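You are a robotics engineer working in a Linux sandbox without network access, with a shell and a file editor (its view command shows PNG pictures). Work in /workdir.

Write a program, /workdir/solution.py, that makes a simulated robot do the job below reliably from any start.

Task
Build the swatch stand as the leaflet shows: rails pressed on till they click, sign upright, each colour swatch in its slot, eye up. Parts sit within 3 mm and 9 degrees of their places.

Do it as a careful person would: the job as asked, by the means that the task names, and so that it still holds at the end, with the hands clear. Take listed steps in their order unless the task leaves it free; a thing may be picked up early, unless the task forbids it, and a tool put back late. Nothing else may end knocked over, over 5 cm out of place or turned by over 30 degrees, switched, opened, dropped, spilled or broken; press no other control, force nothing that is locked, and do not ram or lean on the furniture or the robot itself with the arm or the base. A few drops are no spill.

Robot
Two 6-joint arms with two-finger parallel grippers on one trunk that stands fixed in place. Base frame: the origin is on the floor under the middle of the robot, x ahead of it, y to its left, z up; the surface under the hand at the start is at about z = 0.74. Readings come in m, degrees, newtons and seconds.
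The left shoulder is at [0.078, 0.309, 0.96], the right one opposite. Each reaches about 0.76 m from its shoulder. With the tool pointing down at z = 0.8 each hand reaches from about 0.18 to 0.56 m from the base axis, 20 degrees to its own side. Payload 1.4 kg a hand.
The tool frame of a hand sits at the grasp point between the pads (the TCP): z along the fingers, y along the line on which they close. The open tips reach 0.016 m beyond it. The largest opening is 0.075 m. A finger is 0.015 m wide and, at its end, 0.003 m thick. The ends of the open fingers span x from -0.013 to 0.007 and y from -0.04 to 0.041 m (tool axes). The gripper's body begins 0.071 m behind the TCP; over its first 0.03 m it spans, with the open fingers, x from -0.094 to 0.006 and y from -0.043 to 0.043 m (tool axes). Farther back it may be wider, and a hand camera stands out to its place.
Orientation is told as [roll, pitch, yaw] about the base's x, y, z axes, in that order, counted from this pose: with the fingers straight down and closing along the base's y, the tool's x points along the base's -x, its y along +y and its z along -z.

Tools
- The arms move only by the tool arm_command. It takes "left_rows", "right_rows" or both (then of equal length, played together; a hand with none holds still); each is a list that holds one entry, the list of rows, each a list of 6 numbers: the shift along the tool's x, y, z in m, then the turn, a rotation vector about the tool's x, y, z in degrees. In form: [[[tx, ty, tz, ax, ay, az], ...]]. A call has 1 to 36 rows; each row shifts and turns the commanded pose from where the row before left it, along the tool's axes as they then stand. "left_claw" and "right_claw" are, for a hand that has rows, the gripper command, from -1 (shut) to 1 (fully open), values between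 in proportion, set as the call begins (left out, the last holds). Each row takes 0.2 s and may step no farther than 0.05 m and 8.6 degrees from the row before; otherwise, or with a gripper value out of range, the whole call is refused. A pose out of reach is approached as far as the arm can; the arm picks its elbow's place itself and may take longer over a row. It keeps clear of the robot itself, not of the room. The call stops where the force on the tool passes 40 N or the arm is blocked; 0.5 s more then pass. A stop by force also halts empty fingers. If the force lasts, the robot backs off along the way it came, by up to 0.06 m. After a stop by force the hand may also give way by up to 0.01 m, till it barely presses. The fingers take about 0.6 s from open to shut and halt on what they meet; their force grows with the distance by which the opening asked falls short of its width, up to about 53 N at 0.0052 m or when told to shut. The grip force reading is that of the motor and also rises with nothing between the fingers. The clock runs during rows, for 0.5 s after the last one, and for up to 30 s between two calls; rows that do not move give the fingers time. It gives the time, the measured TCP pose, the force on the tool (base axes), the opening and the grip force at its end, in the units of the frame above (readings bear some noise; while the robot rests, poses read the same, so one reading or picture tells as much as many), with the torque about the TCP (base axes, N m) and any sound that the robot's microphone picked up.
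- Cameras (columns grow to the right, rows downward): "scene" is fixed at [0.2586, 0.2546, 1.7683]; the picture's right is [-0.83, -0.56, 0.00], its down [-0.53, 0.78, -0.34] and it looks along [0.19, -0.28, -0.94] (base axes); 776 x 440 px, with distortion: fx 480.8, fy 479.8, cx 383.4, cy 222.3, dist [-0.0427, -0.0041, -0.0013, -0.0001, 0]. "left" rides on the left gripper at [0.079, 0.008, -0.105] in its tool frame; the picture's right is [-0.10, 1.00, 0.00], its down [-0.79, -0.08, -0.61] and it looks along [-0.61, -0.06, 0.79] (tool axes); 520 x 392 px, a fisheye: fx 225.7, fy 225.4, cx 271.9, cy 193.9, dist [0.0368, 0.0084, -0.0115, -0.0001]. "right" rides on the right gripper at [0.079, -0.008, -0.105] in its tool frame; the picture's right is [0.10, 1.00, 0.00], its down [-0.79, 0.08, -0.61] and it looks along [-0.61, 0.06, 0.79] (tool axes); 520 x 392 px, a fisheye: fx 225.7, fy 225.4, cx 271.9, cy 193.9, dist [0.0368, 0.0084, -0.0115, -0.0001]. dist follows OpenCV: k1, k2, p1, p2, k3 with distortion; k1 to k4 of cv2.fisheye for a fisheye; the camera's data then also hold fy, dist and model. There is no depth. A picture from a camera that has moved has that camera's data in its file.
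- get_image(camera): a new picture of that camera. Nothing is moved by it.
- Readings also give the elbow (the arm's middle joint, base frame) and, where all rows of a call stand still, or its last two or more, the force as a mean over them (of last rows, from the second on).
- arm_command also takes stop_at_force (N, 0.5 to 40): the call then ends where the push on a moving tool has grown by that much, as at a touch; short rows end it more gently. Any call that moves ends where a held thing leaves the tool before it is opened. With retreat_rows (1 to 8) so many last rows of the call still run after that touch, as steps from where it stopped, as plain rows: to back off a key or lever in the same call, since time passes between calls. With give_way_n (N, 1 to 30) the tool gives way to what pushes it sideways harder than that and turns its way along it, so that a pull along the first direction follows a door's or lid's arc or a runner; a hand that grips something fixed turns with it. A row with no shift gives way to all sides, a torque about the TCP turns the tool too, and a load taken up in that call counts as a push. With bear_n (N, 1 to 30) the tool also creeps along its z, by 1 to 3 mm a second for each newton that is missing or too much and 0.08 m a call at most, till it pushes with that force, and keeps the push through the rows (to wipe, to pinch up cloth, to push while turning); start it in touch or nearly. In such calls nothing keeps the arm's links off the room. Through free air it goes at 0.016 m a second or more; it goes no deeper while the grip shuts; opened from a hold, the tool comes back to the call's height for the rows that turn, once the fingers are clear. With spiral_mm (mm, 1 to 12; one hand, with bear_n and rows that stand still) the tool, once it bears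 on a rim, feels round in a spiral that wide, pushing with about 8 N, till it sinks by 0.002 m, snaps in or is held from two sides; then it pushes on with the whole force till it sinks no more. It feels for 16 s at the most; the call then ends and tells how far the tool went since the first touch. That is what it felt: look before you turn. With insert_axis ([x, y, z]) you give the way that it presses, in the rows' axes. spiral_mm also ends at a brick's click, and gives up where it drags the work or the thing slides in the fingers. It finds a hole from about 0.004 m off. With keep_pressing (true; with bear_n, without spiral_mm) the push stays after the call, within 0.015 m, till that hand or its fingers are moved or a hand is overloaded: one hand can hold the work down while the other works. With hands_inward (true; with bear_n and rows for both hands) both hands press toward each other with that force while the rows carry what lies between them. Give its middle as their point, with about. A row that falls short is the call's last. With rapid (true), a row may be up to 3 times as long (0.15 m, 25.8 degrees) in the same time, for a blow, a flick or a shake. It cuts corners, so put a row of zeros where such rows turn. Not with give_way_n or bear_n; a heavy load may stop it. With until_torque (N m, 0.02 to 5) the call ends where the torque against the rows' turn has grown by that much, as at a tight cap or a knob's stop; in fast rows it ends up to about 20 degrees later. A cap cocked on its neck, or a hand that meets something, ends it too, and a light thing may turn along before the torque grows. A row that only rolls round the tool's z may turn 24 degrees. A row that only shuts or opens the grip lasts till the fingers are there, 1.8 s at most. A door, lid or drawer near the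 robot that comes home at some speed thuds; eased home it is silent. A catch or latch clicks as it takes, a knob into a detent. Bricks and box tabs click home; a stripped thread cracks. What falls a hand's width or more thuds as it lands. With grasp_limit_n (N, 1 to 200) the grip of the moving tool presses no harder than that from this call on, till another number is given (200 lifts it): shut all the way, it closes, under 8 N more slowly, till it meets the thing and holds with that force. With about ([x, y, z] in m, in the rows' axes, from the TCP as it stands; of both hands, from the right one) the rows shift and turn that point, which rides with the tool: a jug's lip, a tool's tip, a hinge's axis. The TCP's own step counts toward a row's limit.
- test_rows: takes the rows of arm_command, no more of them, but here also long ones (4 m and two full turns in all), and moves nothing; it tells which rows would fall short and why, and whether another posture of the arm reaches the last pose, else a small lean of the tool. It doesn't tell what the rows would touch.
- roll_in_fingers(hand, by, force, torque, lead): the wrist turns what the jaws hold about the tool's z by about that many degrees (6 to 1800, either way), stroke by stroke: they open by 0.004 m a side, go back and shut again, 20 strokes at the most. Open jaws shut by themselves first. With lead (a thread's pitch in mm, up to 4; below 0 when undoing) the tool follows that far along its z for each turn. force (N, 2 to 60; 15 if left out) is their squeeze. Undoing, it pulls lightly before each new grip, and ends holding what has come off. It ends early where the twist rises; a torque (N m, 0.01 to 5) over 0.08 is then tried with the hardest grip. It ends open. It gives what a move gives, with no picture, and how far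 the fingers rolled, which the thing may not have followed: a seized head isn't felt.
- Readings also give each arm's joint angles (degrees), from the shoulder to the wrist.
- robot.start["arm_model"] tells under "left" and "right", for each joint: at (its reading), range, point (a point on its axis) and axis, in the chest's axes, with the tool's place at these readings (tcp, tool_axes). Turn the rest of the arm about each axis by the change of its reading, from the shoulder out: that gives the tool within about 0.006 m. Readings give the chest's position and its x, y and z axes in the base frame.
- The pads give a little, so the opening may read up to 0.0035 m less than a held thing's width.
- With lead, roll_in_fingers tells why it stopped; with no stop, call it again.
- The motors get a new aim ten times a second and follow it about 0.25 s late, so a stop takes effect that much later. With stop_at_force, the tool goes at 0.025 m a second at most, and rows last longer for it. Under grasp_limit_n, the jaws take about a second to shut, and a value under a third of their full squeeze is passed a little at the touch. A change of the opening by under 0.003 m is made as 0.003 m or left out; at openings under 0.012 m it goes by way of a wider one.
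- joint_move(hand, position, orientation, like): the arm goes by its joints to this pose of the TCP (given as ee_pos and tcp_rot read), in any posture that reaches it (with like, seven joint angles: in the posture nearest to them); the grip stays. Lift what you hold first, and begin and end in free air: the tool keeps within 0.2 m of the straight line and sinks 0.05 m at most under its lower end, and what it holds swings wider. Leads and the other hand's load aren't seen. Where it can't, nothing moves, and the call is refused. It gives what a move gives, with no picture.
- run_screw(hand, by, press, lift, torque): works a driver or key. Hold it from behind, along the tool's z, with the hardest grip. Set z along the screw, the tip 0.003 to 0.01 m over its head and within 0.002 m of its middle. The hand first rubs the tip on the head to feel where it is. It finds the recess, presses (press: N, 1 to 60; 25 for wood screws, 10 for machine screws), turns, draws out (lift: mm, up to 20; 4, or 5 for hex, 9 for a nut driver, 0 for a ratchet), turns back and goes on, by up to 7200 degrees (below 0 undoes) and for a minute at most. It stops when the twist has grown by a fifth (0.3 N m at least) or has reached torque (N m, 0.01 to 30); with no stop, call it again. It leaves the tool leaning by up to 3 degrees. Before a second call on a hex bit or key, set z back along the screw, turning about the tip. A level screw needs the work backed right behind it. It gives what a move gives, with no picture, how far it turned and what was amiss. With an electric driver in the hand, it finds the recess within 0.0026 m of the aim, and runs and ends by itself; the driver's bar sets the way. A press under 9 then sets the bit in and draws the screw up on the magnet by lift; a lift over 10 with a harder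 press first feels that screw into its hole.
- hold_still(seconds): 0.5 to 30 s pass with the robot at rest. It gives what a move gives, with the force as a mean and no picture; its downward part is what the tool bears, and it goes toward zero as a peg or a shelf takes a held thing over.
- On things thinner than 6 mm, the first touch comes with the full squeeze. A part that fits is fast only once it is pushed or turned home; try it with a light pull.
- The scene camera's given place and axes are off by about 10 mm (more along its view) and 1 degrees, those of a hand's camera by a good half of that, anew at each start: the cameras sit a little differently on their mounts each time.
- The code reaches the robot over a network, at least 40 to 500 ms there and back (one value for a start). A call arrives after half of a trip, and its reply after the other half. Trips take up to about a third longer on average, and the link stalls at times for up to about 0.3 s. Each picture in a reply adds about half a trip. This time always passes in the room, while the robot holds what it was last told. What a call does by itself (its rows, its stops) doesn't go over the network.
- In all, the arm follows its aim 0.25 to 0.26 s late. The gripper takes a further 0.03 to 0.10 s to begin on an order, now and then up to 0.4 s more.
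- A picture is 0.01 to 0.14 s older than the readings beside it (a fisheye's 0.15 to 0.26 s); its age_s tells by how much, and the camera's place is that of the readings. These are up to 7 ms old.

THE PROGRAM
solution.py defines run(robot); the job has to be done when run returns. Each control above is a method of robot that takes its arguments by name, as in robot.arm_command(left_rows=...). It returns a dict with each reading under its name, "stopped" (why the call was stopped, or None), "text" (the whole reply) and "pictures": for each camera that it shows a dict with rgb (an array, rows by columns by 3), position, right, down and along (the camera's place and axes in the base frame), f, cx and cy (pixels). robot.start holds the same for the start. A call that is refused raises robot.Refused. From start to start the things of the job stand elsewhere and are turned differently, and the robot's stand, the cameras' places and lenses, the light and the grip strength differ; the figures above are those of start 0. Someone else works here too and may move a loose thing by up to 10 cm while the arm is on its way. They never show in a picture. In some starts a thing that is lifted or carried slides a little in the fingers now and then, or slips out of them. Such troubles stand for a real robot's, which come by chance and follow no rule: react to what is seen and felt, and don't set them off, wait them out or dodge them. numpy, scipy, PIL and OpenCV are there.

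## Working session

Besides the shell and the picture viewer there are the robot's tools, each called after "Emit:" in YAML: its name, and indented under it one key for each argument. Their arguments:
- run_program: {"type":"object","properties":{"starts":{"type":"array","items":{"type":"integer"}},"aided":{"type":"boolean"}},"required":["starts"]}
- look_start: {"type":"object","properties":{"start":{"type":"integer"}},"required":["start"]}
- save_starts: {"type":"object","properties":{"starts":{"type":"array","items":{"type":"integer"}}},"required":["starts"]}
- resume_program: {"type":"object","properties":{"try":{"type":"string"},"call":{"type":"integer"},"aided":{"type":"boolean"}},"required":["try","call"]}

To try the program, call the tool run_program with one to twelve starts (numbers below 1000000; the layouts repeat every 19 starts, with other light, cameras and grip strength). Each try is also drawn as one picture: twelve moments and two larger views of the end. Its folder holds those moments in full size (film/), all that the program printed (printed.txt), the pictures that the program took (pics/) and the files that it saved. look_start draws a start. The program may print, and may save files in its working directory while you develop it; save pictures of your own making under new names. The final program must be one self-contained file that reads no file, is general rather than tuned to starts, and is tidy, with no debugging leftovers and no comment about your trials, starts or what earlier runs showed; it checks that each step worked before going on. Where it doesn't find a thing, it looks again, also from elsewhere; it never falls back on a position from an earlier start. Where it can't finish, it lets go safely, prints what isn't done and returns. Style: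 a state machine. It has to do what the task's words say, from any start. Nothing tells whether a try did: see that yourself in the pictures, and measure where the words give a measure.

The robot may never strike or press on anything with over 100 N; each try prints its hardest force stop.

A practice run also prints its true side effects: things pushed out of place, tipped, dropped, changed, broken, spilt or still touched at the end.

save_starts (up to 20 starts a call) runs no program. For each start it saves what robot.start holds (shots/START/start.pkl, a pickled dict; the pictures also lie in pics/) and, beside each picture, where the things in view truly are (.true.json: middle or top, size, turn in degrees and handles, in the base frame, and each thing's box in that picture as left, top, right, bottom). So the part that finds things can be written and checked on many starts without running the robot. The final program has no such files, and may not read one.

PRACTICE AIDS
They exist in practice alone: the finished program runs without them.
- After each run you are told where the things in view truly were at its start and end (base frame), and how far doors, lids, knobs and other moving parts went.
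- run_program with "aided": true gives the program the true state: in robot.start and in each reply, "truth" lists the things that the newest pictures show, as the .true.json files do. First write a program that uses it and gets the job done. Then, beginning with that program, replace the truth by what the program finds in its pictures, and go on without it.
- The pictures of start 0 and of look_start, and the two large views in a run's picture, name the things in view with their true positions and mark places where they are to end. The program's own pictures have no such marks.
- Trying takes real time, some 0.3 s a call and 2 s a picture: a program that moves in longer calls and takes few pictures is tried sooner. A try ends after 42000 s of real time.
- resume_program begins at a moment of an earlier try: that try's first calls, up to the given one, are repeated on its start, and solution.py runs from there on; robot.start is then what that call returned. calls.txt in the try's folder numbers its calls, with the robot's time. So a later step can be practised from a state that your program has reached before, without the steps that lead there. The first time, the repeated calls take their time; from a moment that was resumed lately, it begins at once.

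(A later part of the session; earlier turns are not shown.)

```bash
cd /workdir; cat src/c_job.py
```

```text
from b_rig import *

# ---------------------------------------------------------------- the job

LEAN = 20
WORK_X, WORK_YAW = 375, 180
ON_LEVEL = spread((5, 5, 0.3), (0.1, 0.1, 3))
PUSHED = spread((1.5, 1.5, 0), (0, 0, 0.6))
IN_SLOT = spread((0.5, 0.3, 0.2), (2.5, 0.5, 1))
IN_JAWS = spread((1.0, 0.15, 1.0), (0.5, 1.0, 0.5))
SLID = spread((0.5, 0.05, 0.5), (0.1, 0.5, 0.1))
CLICKED = spread(0.3, (0.5, 0.1, 0.1))
LET_GO = spread((0.6, 0.4, 3), (3, 1, 1))
HAND_OVER_X, HAND_OVER_Z = 420, 900
FEELING_SPOTS = ((0, 0), (0, 2), (0, -2), (2.5, -1), (2.5, 1.5), (-2.5, 1), (-2.5, -1.5), (0, -4), (0, 4))
COLOUR_NAMES = [name for row in ROWS.values() for name in row]


def resting_poses(rail, centre, yaws):
    """A rail standing and lying on either side, for each yaw."""
    rests = [np.eye(4)] + [pose((0, side * rail.height / 2, 11), rx(90 * side)) for side in (-1, 1)]
    return [[pose(centre, rz(yaw)) @ rest for yaw in yaws] for rest in rests]


def lying(part):
    return abs(part.T[2, 2]) < 0.7


def rest_frame(part):
    """A frame under the middle of a resting part (in its own axes, z up), and its width and height there."""
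    if not lying(part):
        return np.eye(4), part.width, part.height
    side = np.sign(part.T[2, 1])
    return pose((0, -side * part.width / 2, part.height / 2), rx(-90 * side)), part.height, part.width


def side_room(points, bodies):
    """Least level distance from the points to anything that rises above them."""
    least = 25.0
    for body in bodies:
        local = apply(inv(body.T), points)[:, None]
        out = np.maximum(body.low - local, local - body.high)
        gaps = np.linalg.norm(np.maximum(out[..., :2], 0), axis=2) + np.minimum(out[..., :2].max(2), 0)
        least = min(least, np.where(out[..., 2] < 0, gaps, least).min())
    return least


class Grasp:
    """A tool pose T in a part's axes, with the way back from it and the width that the jaws will meet."""

    def __init__(self, arm, part, T, back, width, poor):
        self.arm, self.part, self.T, self.back, self.width, self.poor = arm, part, T, back, width, poor
        self.opening = self.cost = None

    def before(self, step):
        return self.part.T @ shifted(self.T, self.back * step)


class Job(Rig):
    def __init__(self, robot):
        super().__init__(robot)
        self.plinth, self.sign = make_plinth(self.belief), make_sign(self.belief)
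        self.trays = {arm: make_tray(self.belief) for arm in self.arms}
        self.rails = {name: make_rail(self.belief, name) for name in ("low", "middle", "high")}
        self.swatches = [make_swatch(self.belief) for _ in COLOUR_NAMES]
        self.views, self.colours, self.todo, self.arm, self.troubles = {}, [], [], None, 0

    def park(self, arm):
        place = tool_pose((330, 340 * arm.side, 930), 0, 10)
        if distance(arm.T, place)[0] > 25:
            self.travel(arm, place)

    def with_parts(self, holder):
        """A tray or the plinth, and everything that sits in it."""
        return [holder] + [part for body in self.scene if body.parent is holder for part in self.with_parts(body)]

    def calibrate(self):
        for arm in self.arms:
            self.move(arm, tool_pose((310, 330 * arm.side, 900), 0, 0), opening=75)
            for opening in (75, 30):
                self.grip(arm, opening)
                view = self.look(arm)
                fit(view, [arm], lambda: Marks.on_fingers(view), 0.4)
        return self.find_trays

    def find_trays(self):
        for arm, tray in self.trays.items():
            self.move(arm, tool_pose((430, 300 * arm.side, 970), 0, 15), opening=75)
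            poses = [pose((545, 305 * arm.side, TABLE_Z), rz(yaw)) for yaw in range(-15, 16, 3)]
            view = self.look(arm)
            if not hunt([view], tray, [], poses, grid(100, 160, 5, 5), ON_LEVEL, 0.85, bonus=swatch_contrast):
                raise Trouble("tray not found")
            swatches = self.swatches[len(self.colours):][:len(TRAY_PLACES)]
            for swatch, place in zip(swatches, TRAY_PLACES):
                swatch.put(tray, pose((*place, TRAY_FLOOR), rz(-90)), IN_SLOT[[1, 0, 2, 4, 3, 5]])
                self.colours.append(face_colour(view, swatch))
            for swatch, name in zip(self.swatches, name_colours(self.colours, COLOUR_NAMES)):
                swatch.name, swatch.colour[:] = name + " swatch", COLOURS[name]
            self.note([s.name for s in swatches], np.array(self.colours[-6:]).round().tolist())
            self.scene += [tray, *swatches]
            self.views[tray] = []
            for spot, yaw in ((None, 0), ((-45, 10, 150), 70), ((-45, -10, 150), -70)):
                if spot:
                    self.move(arm, tool_pose(apply(tray.T, spot), yaw, 10))
                    view = self.look(arm)
                if self.see(view, *self.with_parts(tray)):
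                    view.camera = Pin(tray, view.camera.T)
                    self.views[tray].append(view)
            self.move(arm, tool_pose((330, 340 * arm.side, 930), 0, 10))
        leaflet = make_leaflet(self.belief)
        leaflet.mean = pose(np.mean([tray.T[:3, 3] for tray in self.trays.values()], 0))
        self.unseen.append(leaflet)
        return self.find_parts

    def find_parts(self):
        """Finds the sign and the rails in the pictures of the trays."""
        def sign_score(tray):
            self.sign.put(tray, pose((SIGN_STRIP_X, 0, TRAY_FLOOR), rz(-90)), IN_SLOT[[1, 0, 2, 4, 3, 5]])
            return np.mean([Marks.on_bodies(view, [self.sign], self.scene + [self.sign]).score() for view in self.views[tray]])
        self.note("sign", [sign_score(t) for t in self.trays.values()])
        tray = self.trays[self.arms[1]]
        sign_score(tray)
        tray.box((SIGN_STRIP_X - 7, -95, TRAY_FLOOR), (SIGN_STRIP_X + 7, 95, STRIP_TOP), "tray")
        self.scene.append(self.sign)
        for rail in self.rails.values():
            start, results = self.belief.save(), []
            for tray, views in self.views.items():
                for poses in resting_poses(rail, apply(tray.T, (55, 0, TRAY_FLOOR)), yaw_of(tray.T) + np.arange(-114, -65, 6)):
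                    score = hunt(views, rail, self.scene, poses, grid(65, 36, 4, 6, tray.T[:3, :3]), ON_LEVEL, 0.4, tries=2)
                    results.append((score, self.belief.save()))
                    self.belief.restore(start)
            score, found = max(results, key=lambda result: result[0])
            if not score:
                raise Trouble(rail.name + " not found")
            self.belief.restore(found)
            self.scene.append(rail)
        self.views = {}
        for row, rail in self.rails.items():
            rail.holder, rail.seat = self.plinth, pose((0, RAIL_Y[row], RAIL_Z))
        named = {swatch.name: swatch for swatch in self.swatches}
        self.todo = list(self.rails.values())
        for row, names in ROWS.items():
            for name, x in zip(names, SLOT_X):
                swatch = named[name + " swatch"]
                swatch.holder, swatch.seat = self.rails[row], pose((x, 0, RAIL_HEIGHT[row] - SLOT_DEPTH))
                self.todo.append(swatch)
        self.sign.holder, self.sign.seat = self.plinth, pose((0, RIDGE_Y, RIDGE_TOP - RIDGE_DEPTH))
        self.todo.append(self.sign)
        return self.find_plinth

    def middle(self):
        return np.mean([tray.T[1, 3] for tray in self.trays.values()])

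    def find_plinth(self):
        for arm in self.arms:
            self.move(arm, tool_pose((460, self.middle() + 70 * arm.side, 950), -25 * arm.side, 25))
            view = self.look(arm)
            self.see(view, *self.with_parts(self.trays[arm]))
            if self.plinth not in self.scene:
                poses = [pose((470, self.middle(), TABLE_Z), rz(yaw)) for yaw in range(0, 360, 6)]
                if hunt([view], self.plinth, self.scene, poses, grid(170, 130, 8, 8), ON_LEVEL, 0.55, blur=3):
                    self.scene.append(self.plinth)
            else:
                self.see(view, self.plinth)
            self.park(arm)
        return self.draw_plinth

    def work_pose(self):
        rim = np.array([(x, y, 6) for x in np.linspace(-105, 105, 15) for y in (-92, 92)], float)
        for y in np.linspace(0, self.middle(), 12):
            T = pose((WORK_X, y, TABLE_Z), rz(WORK_YAW))
            if all(np.maximum(*(np.abs(apply(inv(tray.T) @ T, rim))[:, :2] - (127.5, 135)).T).min() > 15 for tray in self.trays.values()):
                break
        return T

    def plinth_way(self):
        start, goal = self.plinth.T, self.work_pose()
        turn = wrap(WORK_YAW - yaw_of(start))
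        if abs(turn) < 15 and start[0, 3] < WORK_X + 30:
            return between(start, goal, 10, 3)
        open_place = pose((WORK_X, self.middle(), TABLE_Z), start[:3, :3])
        turned = pose(open_place[:3, 3], goal[:3, :3])
        return between(start, open_place, 10, 5) + between(open_place, turned, 10, 5) + between(turned, goal, 10, 5)

    def draw_plinth(self):
        shift, angle = distance(self.plinth.T, self.work_pose())
        if shift < 14 and angle < 7:
            return self.pick
        way, plans = self.plinth_way(), []
        for arm, x, yaw, lean, tilt in product(self.arms, (0, -35, 35, -70, 70), (0, 180), (LEAN, 5, 35), (0, -8, 8, -16, 16, -24, 24)):
            grasp = tips_at((x, RIDGE_Y, SLAB + 3.5 + 0.2 * abs(tilt)), yaw, lean, tilt)
            room = min(arm.room(self.plinth.T @ grasp), arm.room(shifted(self.plinth.T @ grasp, 30 * UP)))
            if room < 5:
                continue
            steps = next((k for k, T in enumerate(way) if arm.room(T @ grasp) < 8 or tilt and T[0, 3] < WORK_X + 60), len(way))
            if steps:
                plans.append((min(steps, 25) + 0.3 * steps + 5 * (steps == len(way)) - abs(tilt) - abs(x) / 20 - abs(lean - LEAN) / 10 + min(room, 20) / 10, steps, arm, grasp))
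        if not plans:
            raise Trouble("the plinth is out of reach")
        _, steps, arm, grasp = max(plans, key=lambda plan: plan[0])
        self.note("plan", arm.name, steps, len(way), grasp[:3, 3], grasp[:3, 2])
        back = pose((0, 0, -70))
        self.move(arm, shifted(self.plinth.T @ grasp @ back, 25 * UP), opening=40)
        for height in (25, 0):
            self.see(self.look(arm), self.plinth)
            self.move(arm, shifted(self.plinth.T @ grasp, height * UP), pace=15)
        self.settle(arm, self.plinth.T @ grasp, 1.5, 2)
        self.see(self.look(arm), self.plinth)
        self.grip(arm, 0)
        held = inv(self.plinth.T) @ arm.T
        held[1, 3] = RIDGE_Y
        self.move(arm, *[shifted(T @ held, UP) for T in way[:steps]], pace=15, free=False)
        at = arm.T @ inv(held)
        self.plinth.put(None, pose((*at[:2, 3], TABLE_Z), rz(yaw_of(at))), ON_LEVEL)
        self.grip(arm, 40)
        self.move(arm, shifted(arm.T, 60 * UP))
        self.see(self.look(arm), self.plinth)
        self.park(arm)
        return self.draw_plinth

    def observe(self, arm, part):
        """Takes a picture and fits the things near the hand, then the part. Returns how well that fits."""
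        view = self.look(arm)
        for holder in (*self.trays.values(), self.plinth):
            if holder is not part and np.linalg.norm((holder.T - arm.T)[:2, 3]) < 200:
                bodies = [body for body in self.with_parts(holder) if body is not part]
                self.follow(view, bodies, [k * PUSHED for k in ((0, 1, 5) if holder is self.plinth else (0,))])
        if part.parent in self.arms:
            edge_on = part.parent is arm and part.kind != "rail"
            return self.follow(view, [part], [k * SLID for k in ((0,) if edge_on else (1, 5, 12))], TIPS)
        return self.follow(view, [part], [k * PUSHED for k in ((0,) if part.parent else (0, 1, 5))])

    def grasps(self, part):
        """Ways to take a part from above, cheapest first: cost, place, bite, yaw, lean and tilt."""
        if part.kind == "rail":
            deepest = min(rest_frame(part)[2] - 3, 22)
            spots = (55, 70, 85) if lying(part) else (0, 30, 60)
            places = {side * x: (x - spots[0]) / 10 for x in spots for side in (-1, 1)}
        else:
            deepest, places = dict(swatch=14, sign=16)[part.kind], {0: 0}
        return sorted((places[x] + abs(tilt) / 2 + abs(lean - LEAN) / 8 + 12 * (deepest / bite - 1), x, bite, yaw, lean, tilt)
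                      for x, bite, yaw, lean, tilt in product(places, np.linspace(deepest, 3, 6), (0, 180), (LEAN, 5, -10), range(-33, 34, 3)))

    def serves(self, arm, part, grasp):
        """Whether a grasp (in the part's axes) suits what comes after it."""
        if lying(part):
            return grasp[0, 3] * grasp[0, 0] < 0 and grasp[2, 1] * arm.side < 0
        return part.kind == "rail" or (part.holder.T @ grasp)[0, 0] < 0

    def plan_grasp(self, part, least=np.inf):
        """The cheapest grasp of a part that is within reach and clear of its neighbours, if there is one."""
        rest, width, height = rest_frame(part)
        best, things = None, self.scene + self.unseen
        for (cost, x, bite, yaw, lean, tilt), arm in product(self.grasps(part), self.arms):
            if cost >= least:
                break
            grasp = Grasp(arm, part, rest @ tips_at((x, 0, height - bite - width / 2 * abs(rx(tilt)[2, 1])), yaw, lean, tilt),
                          rest[:3, :3] @ rz(yaw) @ rx(tilt) @ UP, width, bite < 7 or abs(x) > 30 and not lying(part))
            way = [grasp.before(step) for step in (0, 10, 25)]
            if not self.serves(arm, part, grasp.T) or min(arm.room(way[0]), arm.room(way[2])) < 3:
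                continue
            for opening in np.minimum(width + np.array([16, 10, 24]), 75):
                gap = min(clearance(apply(T, gripper_points(opening)), things) for T in way)
                total = cost + 4 * max(0, 2.5 - gap) ** 2 + 0.2 * max(0, 6 - gap) + max(0, 3 - arm.room(way[0]) / 10)
                if gap > 0 and total < least:
                    best, least, grasp.opening, grasp.cost, grasp.info = grasp, total, opening, total, (x, bite, yaw, lean, tilt, gap)
        return best

    def close_in(self, grasp, far=60):
        """Brings the open jaws around a part, guided by pictures."""
        arm, part = grasp.arm, grasp.part
        self.travel(arm, self.within_reach(arm, grasp.before(far)), grasp.opening)
        if not self.observe(arm, part) and part.kind != "swatch":
            raise Trouble(f"the {part.name} is not where it was")
        self.move(arm, grasp.before(25))
        self.observe(arm, part)
        self.settle(arm, grasp.before(25), 2.5, 1)
        self.move(arm, grasp.before(0), pace=10)
        self.observe(arm, part)
        self.settle(arm, grasp.before(0), 1.5, 2)

    def take(self, grasp):
        """Shuts the jaws, which sets the part's faces along their own."""
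        arm, part = grasp.arm, grasp.part
        self.grip(arm, 0)
        if not grasp.width - 3 < arm.opening < grasp.width + 6:
            raise Trouble(f"the {part.name} is not between the fingers")
        T = inv(arm.T) @ part.T
        face = T[:3, np.abs(T[1, :3]).argmax()]
        turn = Rotation.align_vectors([(0, 1, 0)], [face * np.sign(face[1])])[0].as_matrix()
        T = shifted(pose(rotation=turn) @ shifted(T, -TIPS), TIPS)
        T[1, 3] -= apply(T, (0, 0, part.height / 2))[1]
        part.put(arm, T, IN_JAWS)
        arm.held, arm.grip_width = part, grasp.width

    def let_go(self, arm, holder, sigma):
        part, arm.held = arm.held, None
        part.put(holder, inv(holder.T) @ part.T if holder else part.T, sigma)
        self.grip(arm, min(arm.grip_width + 14, 75))

    def pick(self):
        if not self.todo:
            return None
        part = self.todo[0]
        grasp = self.plan_grasp(part)
        if not grasp:
            raise Trouble("there is no way to take the " + part.name)
        self.note("grasp", part.name, grasp.cost, grasp.arm.name, grasp.opening, np.round(grasp.info, 1))
        arm = self.arm = grasp.arm
        self.park(self.other(arm))
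        self.close_in(grasp)
        self.take(grasp)
        if grasp.poor:
            return self.pull_free
        start, was_lying = arm.T, lying(part)
        self.move(arm, self.within_reach(arm, shifted(start, 18 * UP)), pace=6, free=False, rest=0)
        self.move(arm, self.within_reach(arm, shifted(start, 65 * UP)), rest=1)
        return self.hand_over if was_lying else self.carry

    def pull_free(self):
        """Slides a rail that is hemmed in to where the fingers have room beside it."""
        arm, part = self.arm, self.arm.held
        held, start, things = part.mean, part.T, self.obstacles(arm)
        foot = apply(start @ rest_frame(part)[0], [(x, y * rest_frame(part)[1], 5) for x in np.linspace(-99, 99, 23) for y in (-0.5, 0.5)])
        least, shift, part.parent = np.inf, None, None
        for along, across in sorted(list(product((0, -20, 20), (0, -10, 10, -20, 20, -30, 30)))[1:], key=np.linalg.norm):
            step = rz(yaw_of(start)) @ (along, across, 0)
            if arm.room(shifted(arm.T, step)) > 2 and min(side_room(foot + step * share, things) for share in (0.5, 1)) > 2:
                part.mean = shifted(start, step)
                grasp = self.plan_grasp(part, least - 1)
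                if grasp:
                    least, shift = grasp.cost, step
        part.parent, part.mean = arm, held
        self.note("pull", shift, least)
        if shift is None:
            shift = np.zeros(3)
        self.move(arm, shifted(arm.T, shift), pace=6, free=False)
        self.let_go(arm, None, ON_LEVEL)
        self.move(arm, self.within_reach(arm, shifted(arm.T, 50 * UP)))
        self.observe(arm, part)
        return self.pick

    def hand_over(self):
        """Turns a rail that lay on its side halfway up and lets the other hand take it by its faces."""
        giver, taker, rail = self.arm, self.other(self.arm), self.arm.held
        along = np.sign(rail.mean[0, 0])
        place = pose((HAND_OVER_X, 0, HAND_OVER_Z), rx(45 * giver.side) @ rz(180 if along > 0 else 0))
        self.travel(giver, place @ inv(rail.mean))
        self.observe(giver, rail)
        grasp = Grasp(taker, rail, tips_at((-8 * along * -1, 0, rail.height - min(rail.height - 3, 20)), 180 if along > 0 else 0, LEAN), UP, rail.width, False)
        grasp.opening = rail.width + 20
        self.close_in(grasp, 70)
        self.take(grasp)
        giver.held = None
        self.grip(giver, min(giver.grip_width + 24, 75))
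        self.move(giver, giver.T @ pose((0, 0, -40)), giver.T @ pose((0, 0, -90)), pace=15)
        self.park(giver)
        self.observe(taker, rail)
        self.arm = taker
        return self.carry

    def over_seat(self, part, height):
        """The tool pose that holds a part this far above its seat."""
        return part.holder.T @ shifted(part.seat, height * UP) @ inv(part.mean)

    def offset(self, part):
        """Shift (mm) and turn (degrees) of a part from its seat, in its holder's axes."""
        step = difference(part.seat, inv(part.holder.T) @ part.T)
        return np.r_[step[:3], np.degrees(step[3:])]

    def carry(self):
        arm, part = self.arm, self.arm.held
        if part.kind == "rail" and self.over_seat(part, 0)[0, 0] > 0:
            part.mean = part.mean @ pose(rotation=rz(180))
        watcher = self.other(arm)
        self.travel(arm, self.over_seat(part, part.depth + 55))
        self.travel(watcher, watching(apply(part.T, (0, 0, 20)), watcher.side), 0)
        self.observe(watcher, part)
        self.observe(arm, part)
        self.move(arm, self.over_seat(part, part.depth + 15))
        self.observe(watcher, part)
        self.observe(arm, part)
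        return self.insert

    def insert(self):
        arm, part = self.arm, self.arm.held
        self.clicks = 0
        self.move(arm, self.over_seat(part, part.depth + 4))
        self.observe(arm, part)
        self.note("off", self.offset(part))
        self.settle(arm, self.over_seat(part, part.depth + 4), 1.2, 2)
        self.move(arm, self.over_seat(part, 0), pace=3, free=False)
        self.note("in", self.offset(part))
        return self.feel

    def feel(self):
        """Circles and twists a part that stands on the rim, at one spot after the other, till it sinks in."""
        arm, part = self.arm, self.arm.held
        rim = self.offset(part)[2]
        for spot in FEELING_SPOTS:
            here = self.offset(part)
            if here[2] < part.depth - 4.5:
                return self.press if part.kind == "rail" else self.release
            middle = np.r_[here[:2] if here[2] < rim - 0.8 else spot, min(here[2], part.depth)]
            way = [pose(middle + 2 * rz(angle)[:, 1], rz(2 * np.sin(np.radians(1.5 * angle)))) for angle in range(0, 481, 30)]
            self.move(arm, *[part.holder.T @ part.seat @ T @ inv(part.mean) for T in (*way, pose(middle))], load=4.5)
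            self.note("felt", spot, self.offset(part))
        raise Trouble(f"the {part.name} does not go in")

    def press(self):
        arm = self.arm
        for force in (29, 37):
            if not self.clicks:
                self.push(arm, [*np.linspace(5, force, 7), force, force, force / 2, 2])
        if not self.clicks:
            raise Trouble(f"the {arm.held.name} does not click")
        return self.release

    def release(self):
        arm, part = self.arm, self.arm.held
        self.plinth.loosen(PUSHED)
        self.move(arm, shifted(arm.T, -self.offset(part)[2] * UP), free=False)
        self.note("let go", self.offset(part))
        self.let_go(arm, part.holder, IN_SLOT)
        if part.kind == "rail":
            part.put(part.holder, part.seat, CLICKED)
        else:
            part.put(part.holder, part.seat, LET_GO)
        self.move(arm, shifted(arm.T, 45 * UP), pace=15)
        return self.check

    def check(self):
        arm, part = self.arm, self.todo[0]
        self.travel(arm, self.within_reach(arm, looking_at(apply(part.T, (0, 0, part.height)), -45)))
        seen = self.observe(arm, part)
        self.note("left", seen, self.offset(part))
        if not seen or np.any(np.abs(self.offset(part)) > (2.2, 2.2, 2.2, 8.5, 5, 5)):
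            raise Trouble(f"the {part.name} is not in its place")
        self.todo.remove(part)
        return self.pick

    def note(self, *words):
        pass

    def run(self, state=None):
        state = state or self.calibrate
        while state:
            try:
                state = self.step(state)
            except Trouble as trouble:
                self.note("TROUBLE", trouble)
                state = self.recover

    def recover(self):
        self.troubles += 1
        if self.troubles > 3:
            return None
        arm = self.arm
        self.move(arm, self.within_reach(arm, shifted(arm.T, 50 * UP)))
        return self.carry if arm.held else self.pick

    def step(self, state):
        return state()
```

```bash
cd /workdir; cat src/b_rig.py
```

```text
from a_base import *

# ---------------------------------------------------------------- moving and looking

TIPS = np.array([3.0, 0.0, 14.0])
STILL = [0.0] * 6
DRAG = 0.15


class Trouble(Exception):
    """A step did not come out as it should."""


def between(A, B, step, turn):
    """Poses on the straight way from A to B, the last one being B."""
    shift, angle = distance(A, B)
    count = int(max(1, np.ceil(shift / step), np.ceil(angle / turn)))
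    return [nudged(A, difference(A, B) * k / count) for k in range(1, count + 1)]


def row_between(A, B):
    step = inv(A) @ B
    return [*map(float, step[:3, 3] / 1000), *map(float, Rotation.from_matrix(step[:3, :3]).as_rotvec(degrees=True))]


def tips_at(position, yaw=0, lean=0, tilt=0):
    """The tool pose that puts the middle of the fingertips at a place."""
    return tool_pose(position, yaw, lean, tilt) @ pose(-TIPS)


def looking_at(target, yaw, lean=25, reach=200):
    """The tool pose whose camera sees a place well clear of the fingers."""
    return tool_pose(target, yaw, lean) @ pose((0.31 * reach - 79, 0, 105 - 0.95 * reach))


def watching(target, side):
    """The tool pose whose camera sees a place from one side, out of the other hand's way."""
    return tool_pose(target + (-80, 205 * side, 85), -25 * side, 25) @ pose((-79, 0, 105))


@cache
def gripper_points(opening):
    """Points on the fingers, the gripper's body and its camera, in the tool's axes."""
    points = []
    for z in np.r_[15, 12:-61:-4]:
        rear, front = np.interp(-z, (-15, 24, 60), (-1.5, -38, -72)), np.interp(-z, (-15, -12), (3, 7.4))
        thick = np.interp(-z, (-15, 14, 52, 60), (2.5, 7.6, 23.4, 26))
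        points += [(x, side * (opening / 2 + y), z) for x in np.linspace(rear, front, int((front - rear) / 4) + 2)
                   for y in (0, thick) for side in (-1, 1)]
    points += product(np.linspace(-94, 7, 9), np.linspace(-45, 45, 9), (-66,))
    points += product(np.linspace(55, 100, 4), (-25, 0, 25), (-85,))
    return np.array(points)


def clearance(points, bodies):
    """Least distance from the points to the table and to the boxes of the bodies (below 0: inside)."""
    least = points[:, 2].min() - TABLE_Z
    for body in bodies:
        local = apply(inv(body.T), points)
        local = local[(np.maximum(body.low.min(0) - local, local - body.high.max(0)) < 25).all(1), None]
        if len(local):
            out = np.maximum(body.low - local, local - body.high)
            least = min(least, (np.linalg.norm(np.maximum(out, 0), axis=2) + np.minimum(out.max(2), 0)).min())
    return least


class Rig:
    """The robot's two arms and cameras, and the things that have been found so far."""

    def __init__(self, robot):
        self.robot, self.belief, self.scene, self.unseen = robot, Belief(), [], []
        self.arms = [Arm(name, self.belief, robot.start) for name in ("left", "right")]
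        self.reply, self.clicks = robot.start, 0

    def other(self, arm):
        return self.arms[1 - self.arms.index(arm)]

    def play(self, arm, commands, opening=None, rest=3, **options):
        """Runs an arm through commanded poses. Returns whether it got to the last one."""
        if opening is not None:
            options[arm.name + "_claw"] = float(np.clip(opening / 37.5 - 1, -1, 1))
        poses = [arm.command]
        for T in commands:
            poses += between(poses[-1], T, 48, 8.4)
        poses += [poses[-1]] * rest
        for first in range(0, len(poses) - 1, 36):
            some = poses[first:first + 37]
            rows = [STILL if A is B else row_between(A, B) for A, B in zip(some, some[1:])]
            self.reply = self.robot.arm_command(**{arm.name + "_rows": [rows]}, **options)
            arrived = self.take_reply(arm, some)
            if not arrived:
                break
        if arm.held and opening is None and arm.opening < arm.grip_width / 2:
            arm.held.put(None, arm.held.T, np.zeros(6))
            arm.held = None
            raise Trouble("a part slipped out of the fingers")
        return arrived

    def take_reply(self, arm, poses):
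        """Notes the readings, any click, and the pose that the arm is now commanded to."""
        for each in self.arms:
            each.read(self.reply)
        self.clicks += bool(re.search("heard:.*(snap|click)", self.reply["text"]))
        short = re.search(r"out of reach.*?row (\d+).*?short by ([\d.]+) m and ([\d.]+)", self.reply["text"])
        if self.reply["stopped"]:
            arm.command, arm.heading = arm.reading, np.zeros(6)
        elif short:
            A, B = poses[int(short[1]) - 1], poses[int(short[1])]
            shift, angle = distance(A, B)
            missing = (1000 * float(short[2]) + 5 * float(short[3])) / (shift + 5 * angle + 1e-6)
            arm.command = nudged(A, difference(A, B) * max(0, 1 - missing))
        else:
            arm.command = poses[-1]
        return not (self.reply["stopped"] or short)

    def move(self, arm, *targets, pace=30, free=True, load=0, **options):
        """Takes the true tool through the targets on straight lines, leading each joint by its friction.
        With a load (N), the held part bears down and is dragged along."""
        poses, commands, start = [arm.T], [], arm.joints
        for T in targets:
            poses += between(poses[-1], T, pace, pace / 5)
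        joints = start
        for before, T in zip(poses, poses[1:]):
            goal = arm.aim(T)
            arm.heading = np.where(np.abs(goal - joints) > 0.04, np.sign(goal - joints), arm.heading)
            lead = arm.heading * (arm.friction + BACKLASH) + arm.slack
            if load:
                lead += arm.wind_up(load * (DRAG * unit((T - before)[:3, 3] + 1e-9) - UP), arm.held.T[:3, 3])
            commands.append(arm.commanded(goal + lead))
            start, joints = joints, goal
        arrived = self.play(arm, commands, **options)
        if arrived and free and not load:
            arm.learn_lag(arm.joints - start)
        return arrived

    def push(self, arm, forces):
        """Presses the fingertips straight down with each force (N) in turn."""
        commands = [arm.commanded(arm.joints + arm.wind_up(-force * UP, apply(arm.T, TIPS))) for force in forces]
        self.play(arm, [shifted(T, (max(0, 2 - frame_room(T)), 0, 0)) for T in commands])
        arm.heading = np.zeros(6)

    def outline(self, arm, opening):
        """Points on a gripper and on what it holds, in the tool's axes."""
        load = [apply(arm.held.mean, arm.held.points[::6])] if arm.held else []
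        return np.vstack([gripper_points(round(opening)), *load])

    def obstacles(self, arm):
        return [body for body in self.scene + self.unseen if body is not arm.held]

    def travel(self, arm, goal, opening=None):
        """Goes to a pose by the joints, as far over and in front of the things on the table as needed."""
        points, things, plans = self.outline(arm, max(opening or 0, arm.opening)), self.obstacles(arm), []
        start = arm.T
        enough = min(20, *(clearance(apply(T, points), things) - 2 for T in (start, goal)))
        for rise, back in sorted(product((0, 30, 60, 100), (0, 50, 100, 160)), key=sum):
            top = max(start[2, 3], goal[2, 3]) + rise
            stops = [shifted(T, (-np.clip(T[0, 3] - 380, 0, back), 0, top - T[2, 3])) for T in (start, goal)] if rise + back else []
            if any(arm.room(T) < 1 for T in stops):
                continue
            joints = [arm.inverse(T)[0] for T in (start, *stops, goal)]
            way = [arm.chain(q)[0] for a, b in zip(joints, joints[1:])
                   for q in np.linspace(a, b, int(np.abs(b - a).max() / 4) + 2)[1:]][:-1] + [goal]
            plans.append((min(min(clearance(apply(T, points), things), 20 + frame_room(T)) for T in way), way))
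            if plans[-1][0] >= enough:
                break
        if not self.move(arm, *max(plans, key=lambda plan: plan[0])[1], pace=45, opening=opening):
            raise Trouble("the arm was stopped on its way")

    def within_reach(self, arm, T):
        """The pose, drawn back toward the shoulder as far as the arm's reach asks."""
        for _ in range(40):
            if arm.inverse(T)[1] >= 2 and arm.inverse(arm.chain(arm.aim(T))[0])[1] >= 2:
                break
            T = shifted(T, 4 * unit((arm.base - T[:3, 3]) * (1, 1, 0)))
        return T

    def settle(self, arm, T, within=1.0, tries=3):
        """Repeats a move until the readings are at its goal."""
        for _ in range(tries):
            shift, angle = distance(arm.T, T)
            if shift < within and angle < within / 2:
                return
            self.move(arm, T)

    def grip(self, arm, opening, **options):
        self.play(arm, [], opening, rest=1, **options)

    def look(self, arm):
        """A picture taken once the arm has come to rest."""
        for _ in range(3):
            picture = self.robot.get_image(camera=arm.name)["pictures"][arm.name]
            if distance(camera_pose(picture), arm.reading @ arm.mount)[0] < 2.5:
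                break
            self.play(arm, [])
        view, other = View(arm, picture, self.scene), self.other(arm)
        if np.linalg.norm((other.T - arm.T)[:3, 3]) < 300:
            points = gripper_points(round(other.opening))
            _, y, z = points.T
            for piece in (z < -55, (z > -61) & (y <= 0), (z > -61) & (y >= 0)):
                view.hide(apply(other.T, points[piece]))
        return view

    def see(self, view, *bodies, need=0.4):
        """Fits bodies to a view. Returns the agreement, or 0 if it is less than needed."""
        score = fit(view, bodies, lambda: Marks.on_bodies(view, bodies, self.scene), need)
        return score * (score >= need)

    def follow(self, view, bodies, sigmas, pivot=None):
        """Like see, but while the fit is poor allows for ever wider motions of the first body."""
        start, best, result = self.belief.save(), 0.0, None
        for sigma in sigmas:
            bodies[0].loosen(sigma, pivot)
            score = self.see(view, *bodies)
            if score > best + 0.06:
                best, result = score, self.belief.save()
            self.belief.restore(start)
            if best > 0.72:
                break
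        self.belief.restore(result or start)
        return best
```

```bash
cd /workdir; sed -n 1,420p src/a_base.py
```

```text
"""Builds the swatch stand: rails on the plinth, swatches in their slots, sign in the ridge.

Lengths are in mm and angles in degrees unless a name says otherwise. Both hand cameras feed one
Kalman filter that holds the poses of all parts and the errors of the arms; a state machine (Job)
picks, places and checks one part after the other.
"""
import re
from functools import cache
from itertools import product

import cv2
import numpy as np
from scipy.optimize import linear_sum_assignment
from scipy.spatial.transform import Rotation

# ---------------------------------------------------------------- geometry

UP = np.array([0.0, 0.0, 1.0])
TOOL_DOWN = np.diag([-1.0, 1.0, -1.0])
TABLE_Z = 740.0


def rx(angle):
    c, s = np.cos(np.radians(angle)), np.sin(np.radians(angle))
    return np.array([[1, 0, 0], [0, c, -s], [0, s, c]])


def ry(angle):
    c, s = np.cos(np.radians(angle)), np.sin(np.radians(angle))
    return np.array([[c, 0, s], [0, 1, 0], [-s, 0, c]])


def rz(angle):
    c, s = np.cos(np.radians(angle)), np.sin(np.radians(angle))
    return np.array([[c, -s, 0], [s, c, 0], [0, 0, 1]])


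def unit(vector):
    return vector / np.linalg.norm(vector)


def pose(position=(0, 0, 0), rotation=np.eye(3)):
    T = np.eye(4)
    T[:3, :3], T[:3, 3] = rotation, position
    return T


def inv(T):
    return pose(-T[:3, :3].T @ T[:3, 3], T[:3, :3].T)


def apply(T, points):
    return np.asarray(points, float) @ T[:3, :3].T + T[:3, 3]


def shifted(T, shift):
    return pose(T[:3, 3] + shift, T[:3, :3])


def nudged(T, step):
    """T shifted by step[:3] and turned about its own origin by step[3:] (rad), in its parent's axes."""
    return pose(T[:3, 3] + step[:3], Rotation.from_rotvec(step[3:]).as_matrix() @ T[:3, :3])


def difference(A, B):
    """The step for which nudged(A, step) is B."""
    return np.r_[B[:3, 3] - A[:3, 3], Rotation.from_matrix(B[:3, :3] @ A[:3, :3].T).as_rotvec()]


def distance(A, B):
    step = difference(A, B)
    return np.linalg.norm(step[:3]), np.degrees(np.linalg.norm(step[3:]))


def yaw_of(T):
    return np.degrees(np.arctan2(T[1, 0], T[0, 0]))


def wrap(angle, period=360):
    return (angle + period / 2) % period - period / 2


def tool_pose(position, yaw=0, lean=0, tilt=0):
    """A tool pointing down, leaning its tips away from its camera and tilted across the jaws."""
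    return pose(position, rz(yaw) @ rx(tilt) @ ry(-lean) @ TOOL_DOWN)


def spread(shift, turn):
    """Six standard deviations (mm, rad) from one or three values each in mm and degrees."""
    return np.r_[np.broadcast_to(shift, 3), np.radians(np.broadcast_to(turn, 3))]


def frame_twists(origin, axes):
    """World twists (velocity at the world origin, turn) of shifts along and turns about given axes."""
    return np.block([[axes, np.cross(origin, axes.T).T], [np.zeros((3, 3)), axes]])


# ---------------------------------------------------------------- estimation

class Belief:
    """Joint covariance of everything that is estimated; each owner keeps its own mean."""

    def __init__(self):
        self.cov = np.zeros((0, 0))
        self.owners = []

    def add(self, owner, sigma):
        start = len(self.cov)
        owner.block = np.arange(start, start + len(sigma))
        self.cov = np.pad(self.cov, (0, len(sigma)))
        self.owners.append(owner)
        self.loosen(owner.block, sigma)

    def loosen(self, block, sigma):
        self.cov[block, block] += np.square(sigma)

    def fade(self, block, keep, sigma):
        """Keeps only a share of what is known of a block and fills up with a fresh prior."""
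        keep = np.broadcast_to(keep, len(block))
        self.cov[block] *= keep[:, None]
        self.cov[:, block] *= keep
        self.loosen(block, sigma * np.sqrt(1 - keep ** 2))

    def shift(self, step):
        for owner in self.owners:
            if step[owner.block].any():
                owner.nudge(step[owner.block])

    def save(self):
        return self.cov.copy(), [(owner.parent, owner.mean) for owner in self.owners]

    def restore(self, saved):
        self.cov = saved[0].copy()
        for owner, (parent, mean) in zip(self.owners, saved[1]):
            owner.parent, owner.mean = parent, mean


class Frame:
    """An estimated pose (mean) in a parent frame; no parent means the robot's base."""

    def __init__(self, belief, parent=None, mean=np.eye(4), sigma=np.zeros(6)):
        self.belief, self.parent, self.mean = belief, parent, mean
        belief.add(self, sigma)

    @property
    def T(self):
        return self.parent.T @ self.mean if self.parent else self.mean

    def nudge(self, step):
        self.mean = nudged(self.mean, step)

    def put(self, parent, mean, sigma):
        self.parent, self.mean = parent, mean
        self.belief.fade(self.block, 0.0, sigma)

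    def loosen(self, sigma, pivot=None):
        """Allows for a motion by shifts and by turns about a pivot, both in the parent's axes."""
        lever = np.zeros(3) if pivot is None else pivot - self.mean[:3, 3]
        motions = frame_twists(lever, np.eye(3)) * sigma
        self.belief.cov[np.ix_(self.block, self.block)] += motions @ motions.T

    def twists(self):
        """World twist of this frame for each entry of the belief."""
        G = self.parent.twists() if self.parent else np.zeros((6, len(self.belief.cov)))
        G[:, self.block] = frame_twists(self.T[:3, 3], self.parent.T[:3, :3] if self.parent else np.eye(3))
        return G


class Pin:
    """A pose that is taken as exact relative to a frame."""

    def __init__(self, frame, T):
        self.frame, self.belief, self.twists, self.mean = frame, frame.belief, frame.twists, inv(frame.T) @ T

    @property
    def T(self):
        return self.frame.T @ self.mean


# ---------------------------------------------------------------- arms

UPPER_ARM, FOREARM, FOREARM_BEND, WRIST_LINK = 264.0, 252.24, 13.76, 74.0
WRIST_TO_TCP = np.array([44.0, 0.0, 166.3])
JOINT_LOW = np.array([-120, -88, 0, -88, -88, -118])
JOINT_HIGH = np.array([120, 118, 175, 88, 88, 118])
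OFFSET_SIGMA = np.radians([1.0, 1.0, 1.0, 2.0, 2.5, 2.5])
SAG = np.radians([0.0, 0.0, 1.6, 2.9, 1.7, 0.0])
SAG_SIGMA = np.radians([0.0, 1.0, 1.5, 3.0, 3.0, 2.0])
PLAY_SIGMA = np.radians([0.1, 0.08, 0.1, 0.2, 0.3, 0.3])
BACKLASH = np.array([0.1, 0, 0, 0, 0, 0.04])
STIFFNESS = np.array([80, 80, 80, 10, 10, 10])
FRICTION_LAG = np.array([0.25, 0.3, 0.25, 0.4, 0.4, 0.4])


def frame_room(T):
    """How far the hand's camera is in front of or above the robot's frame."""
    x, _, z = apply(T, (79, 0, -105))
    return max(x - 200, z - 870)


class Arm:
    """One arm: kinematics, latest readings, and the estimated difference between read and true joints.

    The difference (mean, rad) is a fixed offset, a sag under the hand's weight and a changing play;
    the slack of the gears comes on top of it.
    """

    def __init__(self, name, belief, start):
        self.name, self.belief = name, belief
        self.side = 1 if name == "left" else -1
        self.base = np.array([60.0, 300.0 * self.side, 960.0])
        self.mean = np.r_[np.zeros(6), SAG, np.zeros(6)]
        belief.add(self, np.r_[OFFSET_SIGMA, SAG_SIGMA, PLAY_SIGMA])
        self.parent = self.joints = self.held = self.grip_width = self.cached = None
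        self.slack = np.zeros(6)
        self.read(start)
        self.command, self.gain = self.reading, np.ones(3, np.float32)
        self.droop, self.friction, self.heading = np.zeros(6), FRICTION_LAG.copy(), np.zeros(6)
        self.mount = inv(self.reading) @ camera_pose(start["pictures"][name])
        self.camera = Frame(belief, self, self.mount, spread((6, 4, 8), 0.5))

    def read(self, reply):
        roll, pitch, yaw = reply[self.name + "_tcp_rot"]
        self.reading = pose(1000 * np.array(reply[self.name + "_ee_pos"]), rz(yaw) @ ry(pitch) @ rx(roll) @ TOOL_DOWN)
        self.opening = 1000 * reply[self.name + "_opening"]
        joints = self.inverse(self.reading)[0]
        if self.joints is not None:
            self.slack = np.clip(self.slack - (joints - self.joints), -BACKLASH, BACKLASH)
            self.forget_play(np.exp(-np.abs(joints - self.joints).mean() / 3 - np.abs(joints - self.joints) / 2))
        self.joints = joints

    def forget_play(self, keep):
        self.belief.fade(self.block[12:], keep, PLAY_SIGMA)
        self.mean = np.r_[self.mean[:12], self.mean[12:] * keep]

    def nudge(self, step):
        self.mean = self.mean + step

    def chain(self, q):
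        """TCP pose, and a point on and the direction of each joint axis."""
        plane = rz(q[0])
        shoulder = self.base + plane[:, 0] * 20
        elbow = shoulder + plane @ ry(q[1]) @ UP * UPPER_ARM
        fold = elbow + plane @ ry(q[1] + q[2] - FOREARM_BEND) @ UP * FOREARM
        link = plane @ ry(q[1] + q[2] + q[3] - 180)
        wrist = fold - link[:, 2] * WRIST_LINK
        hand = link @ rx(q[4]) @ rz(q[5])
        T = pose(wrist + hand @ TOOL_DOWN @ WRIST_TO_TCP, hand @ TOOL_DOWN)
        points = np.array([self.base, shoulder, elbow, fold, wrist, wrist])
        return T, points, np.array([UP, plane[:, 1], plane[:, 1], plane[:, 1], link[:, 0], hand[:, 2]])

    def inverse(self, T):
        """Joint angles for a TCP pose, and the room left to the nearest limit (mm of reach or degrees)."""
        wrist = T[:3, 3] - T[:3, :3] @ WRIST_TO_TCP - self.base
        azimuth = np.degrees(np.arctan2(wrist[1], wrist[0]))
        M = rz(-azimuth) @ T[:3, :3] @ TOOL_DOWN
        pitch = np.arctan2(M[0, 2], M[2, 2])
        out = np.hypot(*wrist[:2]) - 20 + WRIST_LINK * np.sin(pitch)
        high = wrist[2] + WRIST_LINK * np.cos(pitch)
        span = np.hypot(out, high)
        bend = np.arccos(np.clip((span ** 2 - UPPER_ARM ** 2 - FOREARM ** 2) / (2 * UPPER_ARM * FOREARM), -1, 1))
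        shoulder = np.arctan2(out, high) - np.arctan2(FOREARM * np.sin(bend), UPPER_ARM + FOREARM * np.cos(bend))
        elbow = bend + np.radians(FOREARM_BEND)
        q = np.r_[azimuth, np.degrees([shoulder, elbow, pitch + np.pi - shoulder - elbow,
                                       np.arcsin(np.clip(-M[1, 2], -1, 1)), np.arctan2(M[1, 0], M[1, 1])])]
        return q, min(UPPER_ARM + FOREARM - span, (q - JOINT_LOW).min(), (JOINT_HIGH - q).min())

    def levers(self, q):
        """Lever (m) of the hand's weight about each joint."""
        T, points, axes = self.chain(q)
        return (axes * np.cross(T[:3, 3] - 130 * T[:3, 2] - points, -UP)).sum(1) / 1000

    def error(self, q):
        return np.degrees(self.mean[:6] + self.mean[6:12] * self.levers(q) + self.mean[12:]) + self.slack

    @property
    def T(self):
        """Where the tool truly is."""
        if not self.cached or self.cached[0] is not self.joints or self.cached[1] is not self.mean:
            self.cached = self.joints, self.mean, self.chain(self.joints + self.error(self.joints))[0]
        return self.cached[2]

    def twists(self):
        _, points, axes = self.chain(self.joints + self.error(self.joints))
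        joint = np.vstack([np.cross(points, axes).T, axes.T])
        G = np.zeros((6, len(self.belief.cov)))
        G[:, self.block] = np.hstack([joint, joint * self.levers(self.joints), joint])
        return G

    def aim(self, T):
        """The joint readings at which the tool truly is at T."""
        q = self.inverse(T)[0]
        return q - self.error(q)

    def commanded(self, q):
        """The pose to command so that the joints come to these readings."""
        return self.chain(np.clip(q + self.droop, np.maximum(JOINT_LOW, (-180, -180, 20, -180, -180, -180)), JOINT_HIGH))[0]

    def wind_up(self, force, point):
        """How far the joints have to be commanded beyond their place to exert a force (N) at a point."""
        _, points, axes = self.chain(self.joints + self.error(self.joints))
        return np.degrees((axes * np.cross(point - points, force)).sum(1) / 1000 / STIFFNESS)

    def learn_lag(self, travel):
        """Splits what the joints fell short of their command into a droop and a friction part."""
        surprise = self.inverse(self.command)[0] - self.joints - self.droop - self.heading * self.friction
        surprise *= (travel * self.heading > 0.05) | (surprise * self.heading > 0)
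        self.droop += 0.55 * surprise
        self.friction = np.clip(self.friction + 0.12 * surprise * self.heading, 0.1, 1.5)

    def room(self, T):
        """The least margin of a true tool pose to the joint limits, the reach and the robot's own frame."""
        q, room = self.inverse(T)
        if room < -10:
            return room
        read = self.chain(q - self.error(q))[0]
        return min(room, self.inverse(read)[1], frame_room(read))


# ---------------------------------------------------------------- parts

COLOURS = dict(
    table=(174, 155, 120), tray=(172, 165, 146), wood=(218, 184, 132), plinth=(80, 80, 82), bevel=(58, 58, 58),
    steel=(150, 150, 152), sign=(228, 228, 228), finger=(70, 70, 72),
    white=(230, 230, 230), grey=(150, 155, 160), brown=(150, 108, 80), black=(58, 57, 55),
    green=(70, 160, 95), teal=(55, 162, 160), blue=(70, 108, 205), purple=(130, 85, 185),
    red=(198, 65, 60), orange=(238, 125, 55), yellow=(232, 198, 55), pink=(225, 118, 165))
SIDE_LIGHT = np.array([0.63, 0.59, 0.54])
SIDE_LIGHTS = np.array([SIDE_LIGHT, (0.38, 0.35, 0.31), (0.95, 0.93, 0.9)])
ROWS = dict(high=("white", "grey", "brown", "black"), middle=("green", "teal", "blue", "purple"),
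            low=("red", "orange", "yellow", "pink"))
RAIL_HEIGHT = dict(low=16, middle=32, high=48)
RAIL_Y = dict(low=-62, middle=-14, high=34)
SLOT_X, SLOT_DEPTH, RIDGE_DEPTH, CHAMFER = (-60, -20, 20, 60), 10, 12, 1.5
SLAB, RAIL_Z, RIDGE_TOP, RIDGE_Y, TENON_X, TENON_TOP = 13, 13.4, 27, 78.5, 87, 22
TRAY_FLOOR, STRIP_TOP, SIGN_STRIP_X = 4, 16, 100
TRAY_PLACES = tuple(product((-85, -25), (-70, 0, 70)))


class Body(Frame):
    """A part made of boxes, with dark holes in top faces and the edges that cameras can follow.

    Its origin is the middle of its underside, x runs along it and z is up.
    """

    def __init__(self, belief, name):
        super().__init__(belief)
        self.name, self.holder, self.seat = name, None, None
        self.low, self.high, self.colour = np.zeros((3, 0, 3))
        self.points, self.tangents = np.zeros((2, 0, 3))
        self.holes = np.zeros((0, 5))

    def box(self, low, high, colour, edges="tvb"):
        """Adds a box with its top (t), vertical (v) and bottom (b) edges."""
        self.low, self.high = np.vstack([self.low, low]), np.vstack([self.high, high])
        self.colour = np.vstack([self.colour, COLOURS[colour]])
        corners = [(low[0], low[1]), (high[0], low[1]), (high[0], high[1]), (low[0], high[1])]
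        for a, b in zip(corners, corners[1:] + corners[:1]):
            ends = dict(t=((*a, high[2]), (*b, high[2])), b=((*a, low[2]), (*b, low[2])),
                        v=((*a, low[2]), (*a, high[2])))
            for kind in edges:
                self.edge(*ends[kind])

    def hole(self, x, y, z, half_x, half_y):
        """Adds a hole with a chamfered mouth."""
        self.holes = np.vstack([self.holes, (x, y, z, half_x, half_y)])
        for rim in (0, CHAMFER):
            corners = [(x + i * (half_x + rim), y + j * (half_y + rim), z - CHAMFER + rim)
                       for i, j in ((-1, -1), (1, -1), (1, 1), (-1, 1))]
            for a, b in zip(corners, corners[1:] + corners[:1]):
                self.edge(a, b, trim=0.5 + rim)

    def edge(self, a, b, step=2.0, trim=1.5):
        run = np.subtract(b, a, dtype=float)
        length = np.linalg.norm(run)
        count = max(1, round((length - 2 * trim) / step))
        along = trim + (np.arange(count) + 0.5) / count * (length - 2 * trim)
        self.points = np.vstack([self.points, a + along[:, None] * run / length])
        self.tangents = np.vstack([self.tangents, np.tile(run * step / length, (count, 1))])


def make_plinth(belief):
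    body = Body(belief, "plinth")
    body.box((-105, -92, 5), (105, 92, SLAB - 2), "bevel", "tb")
    body.box((-103, -90, 3), (103, 90, SLAB), "plinth", "t")
    body.box((-95, RIDGE_Y - 9, SLAB), (95, RIDGE_Y + 9, RIDGE_TOP), "plinth", "tv")
    body.hole(0, RIDGE_Y, RIDGE_TOP, 85.4, 2.3)
    for x, y in product((-TENON_X, TENON_X), RAIL_Y.values()):
        body.box((x - 5, y - 2, SLAB), (x + 5, y + 2, TENON_TOP - 0.6), "steel", "t")
    return body


def make_tray(belief):
    body = Body(belief, "tray")
    body.box((-127.5, -135, 0), (127.5, 135, TRAY_FLOOR), "tray", "")
    for a, b in (((-127.5, -135), (-127.5, 135)), ((-127.5, -135), (127.5, -135)), ((-127.5, 135), (127.5, 135))):
        body.edge((*a, 0), (*b, 0))
    for side in (-1, 1):
        body.box((126 * side - 1.5, -135, TRAY_FLOOR), (126 * side + 1.5, 135, 12), "tray", "tb" if side < 0 else "")
        body.box((-127.5, 133.5 * side - 1.5, TRAY_FLOOR), (127.5, 133.5 * side + 1.5, 12), "tray", "tb")
    for x in {x for x, _ in TRAY_PLACES}:
        body.box((x - 7, -105, TRAY_FLOOR), (x + 7, 105, STRIP_TOP), "tray")
    return body


def make_rail(belief, name):
    body = Body(belief, name + " rail")
    body.kind, body.height, body.width, body.depth = "rail", RAIL_HEIGHT[name], 22, TENON_TOP - RAIL_Z
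    body.box((-99, -11, 0), (99, 11, body.height), "wood")
    for x in SLOT_X:
        body.hole(x, 0, body.height, 15.35, 2.3)
    for x in (-TENON_X, TENON_X):
        body.hole(x, 0, body.height, 5.9, 2.3)
    return body


def make_swatch(belief):
    body = Body(belief, "swatch")
    body.kind, body.height, body.width, body.depth = "swatch", 50, 4, SLOT_DEPTH
    body.box((-15, -2, 3.2), (15, 2, 46.8), "grey")
```

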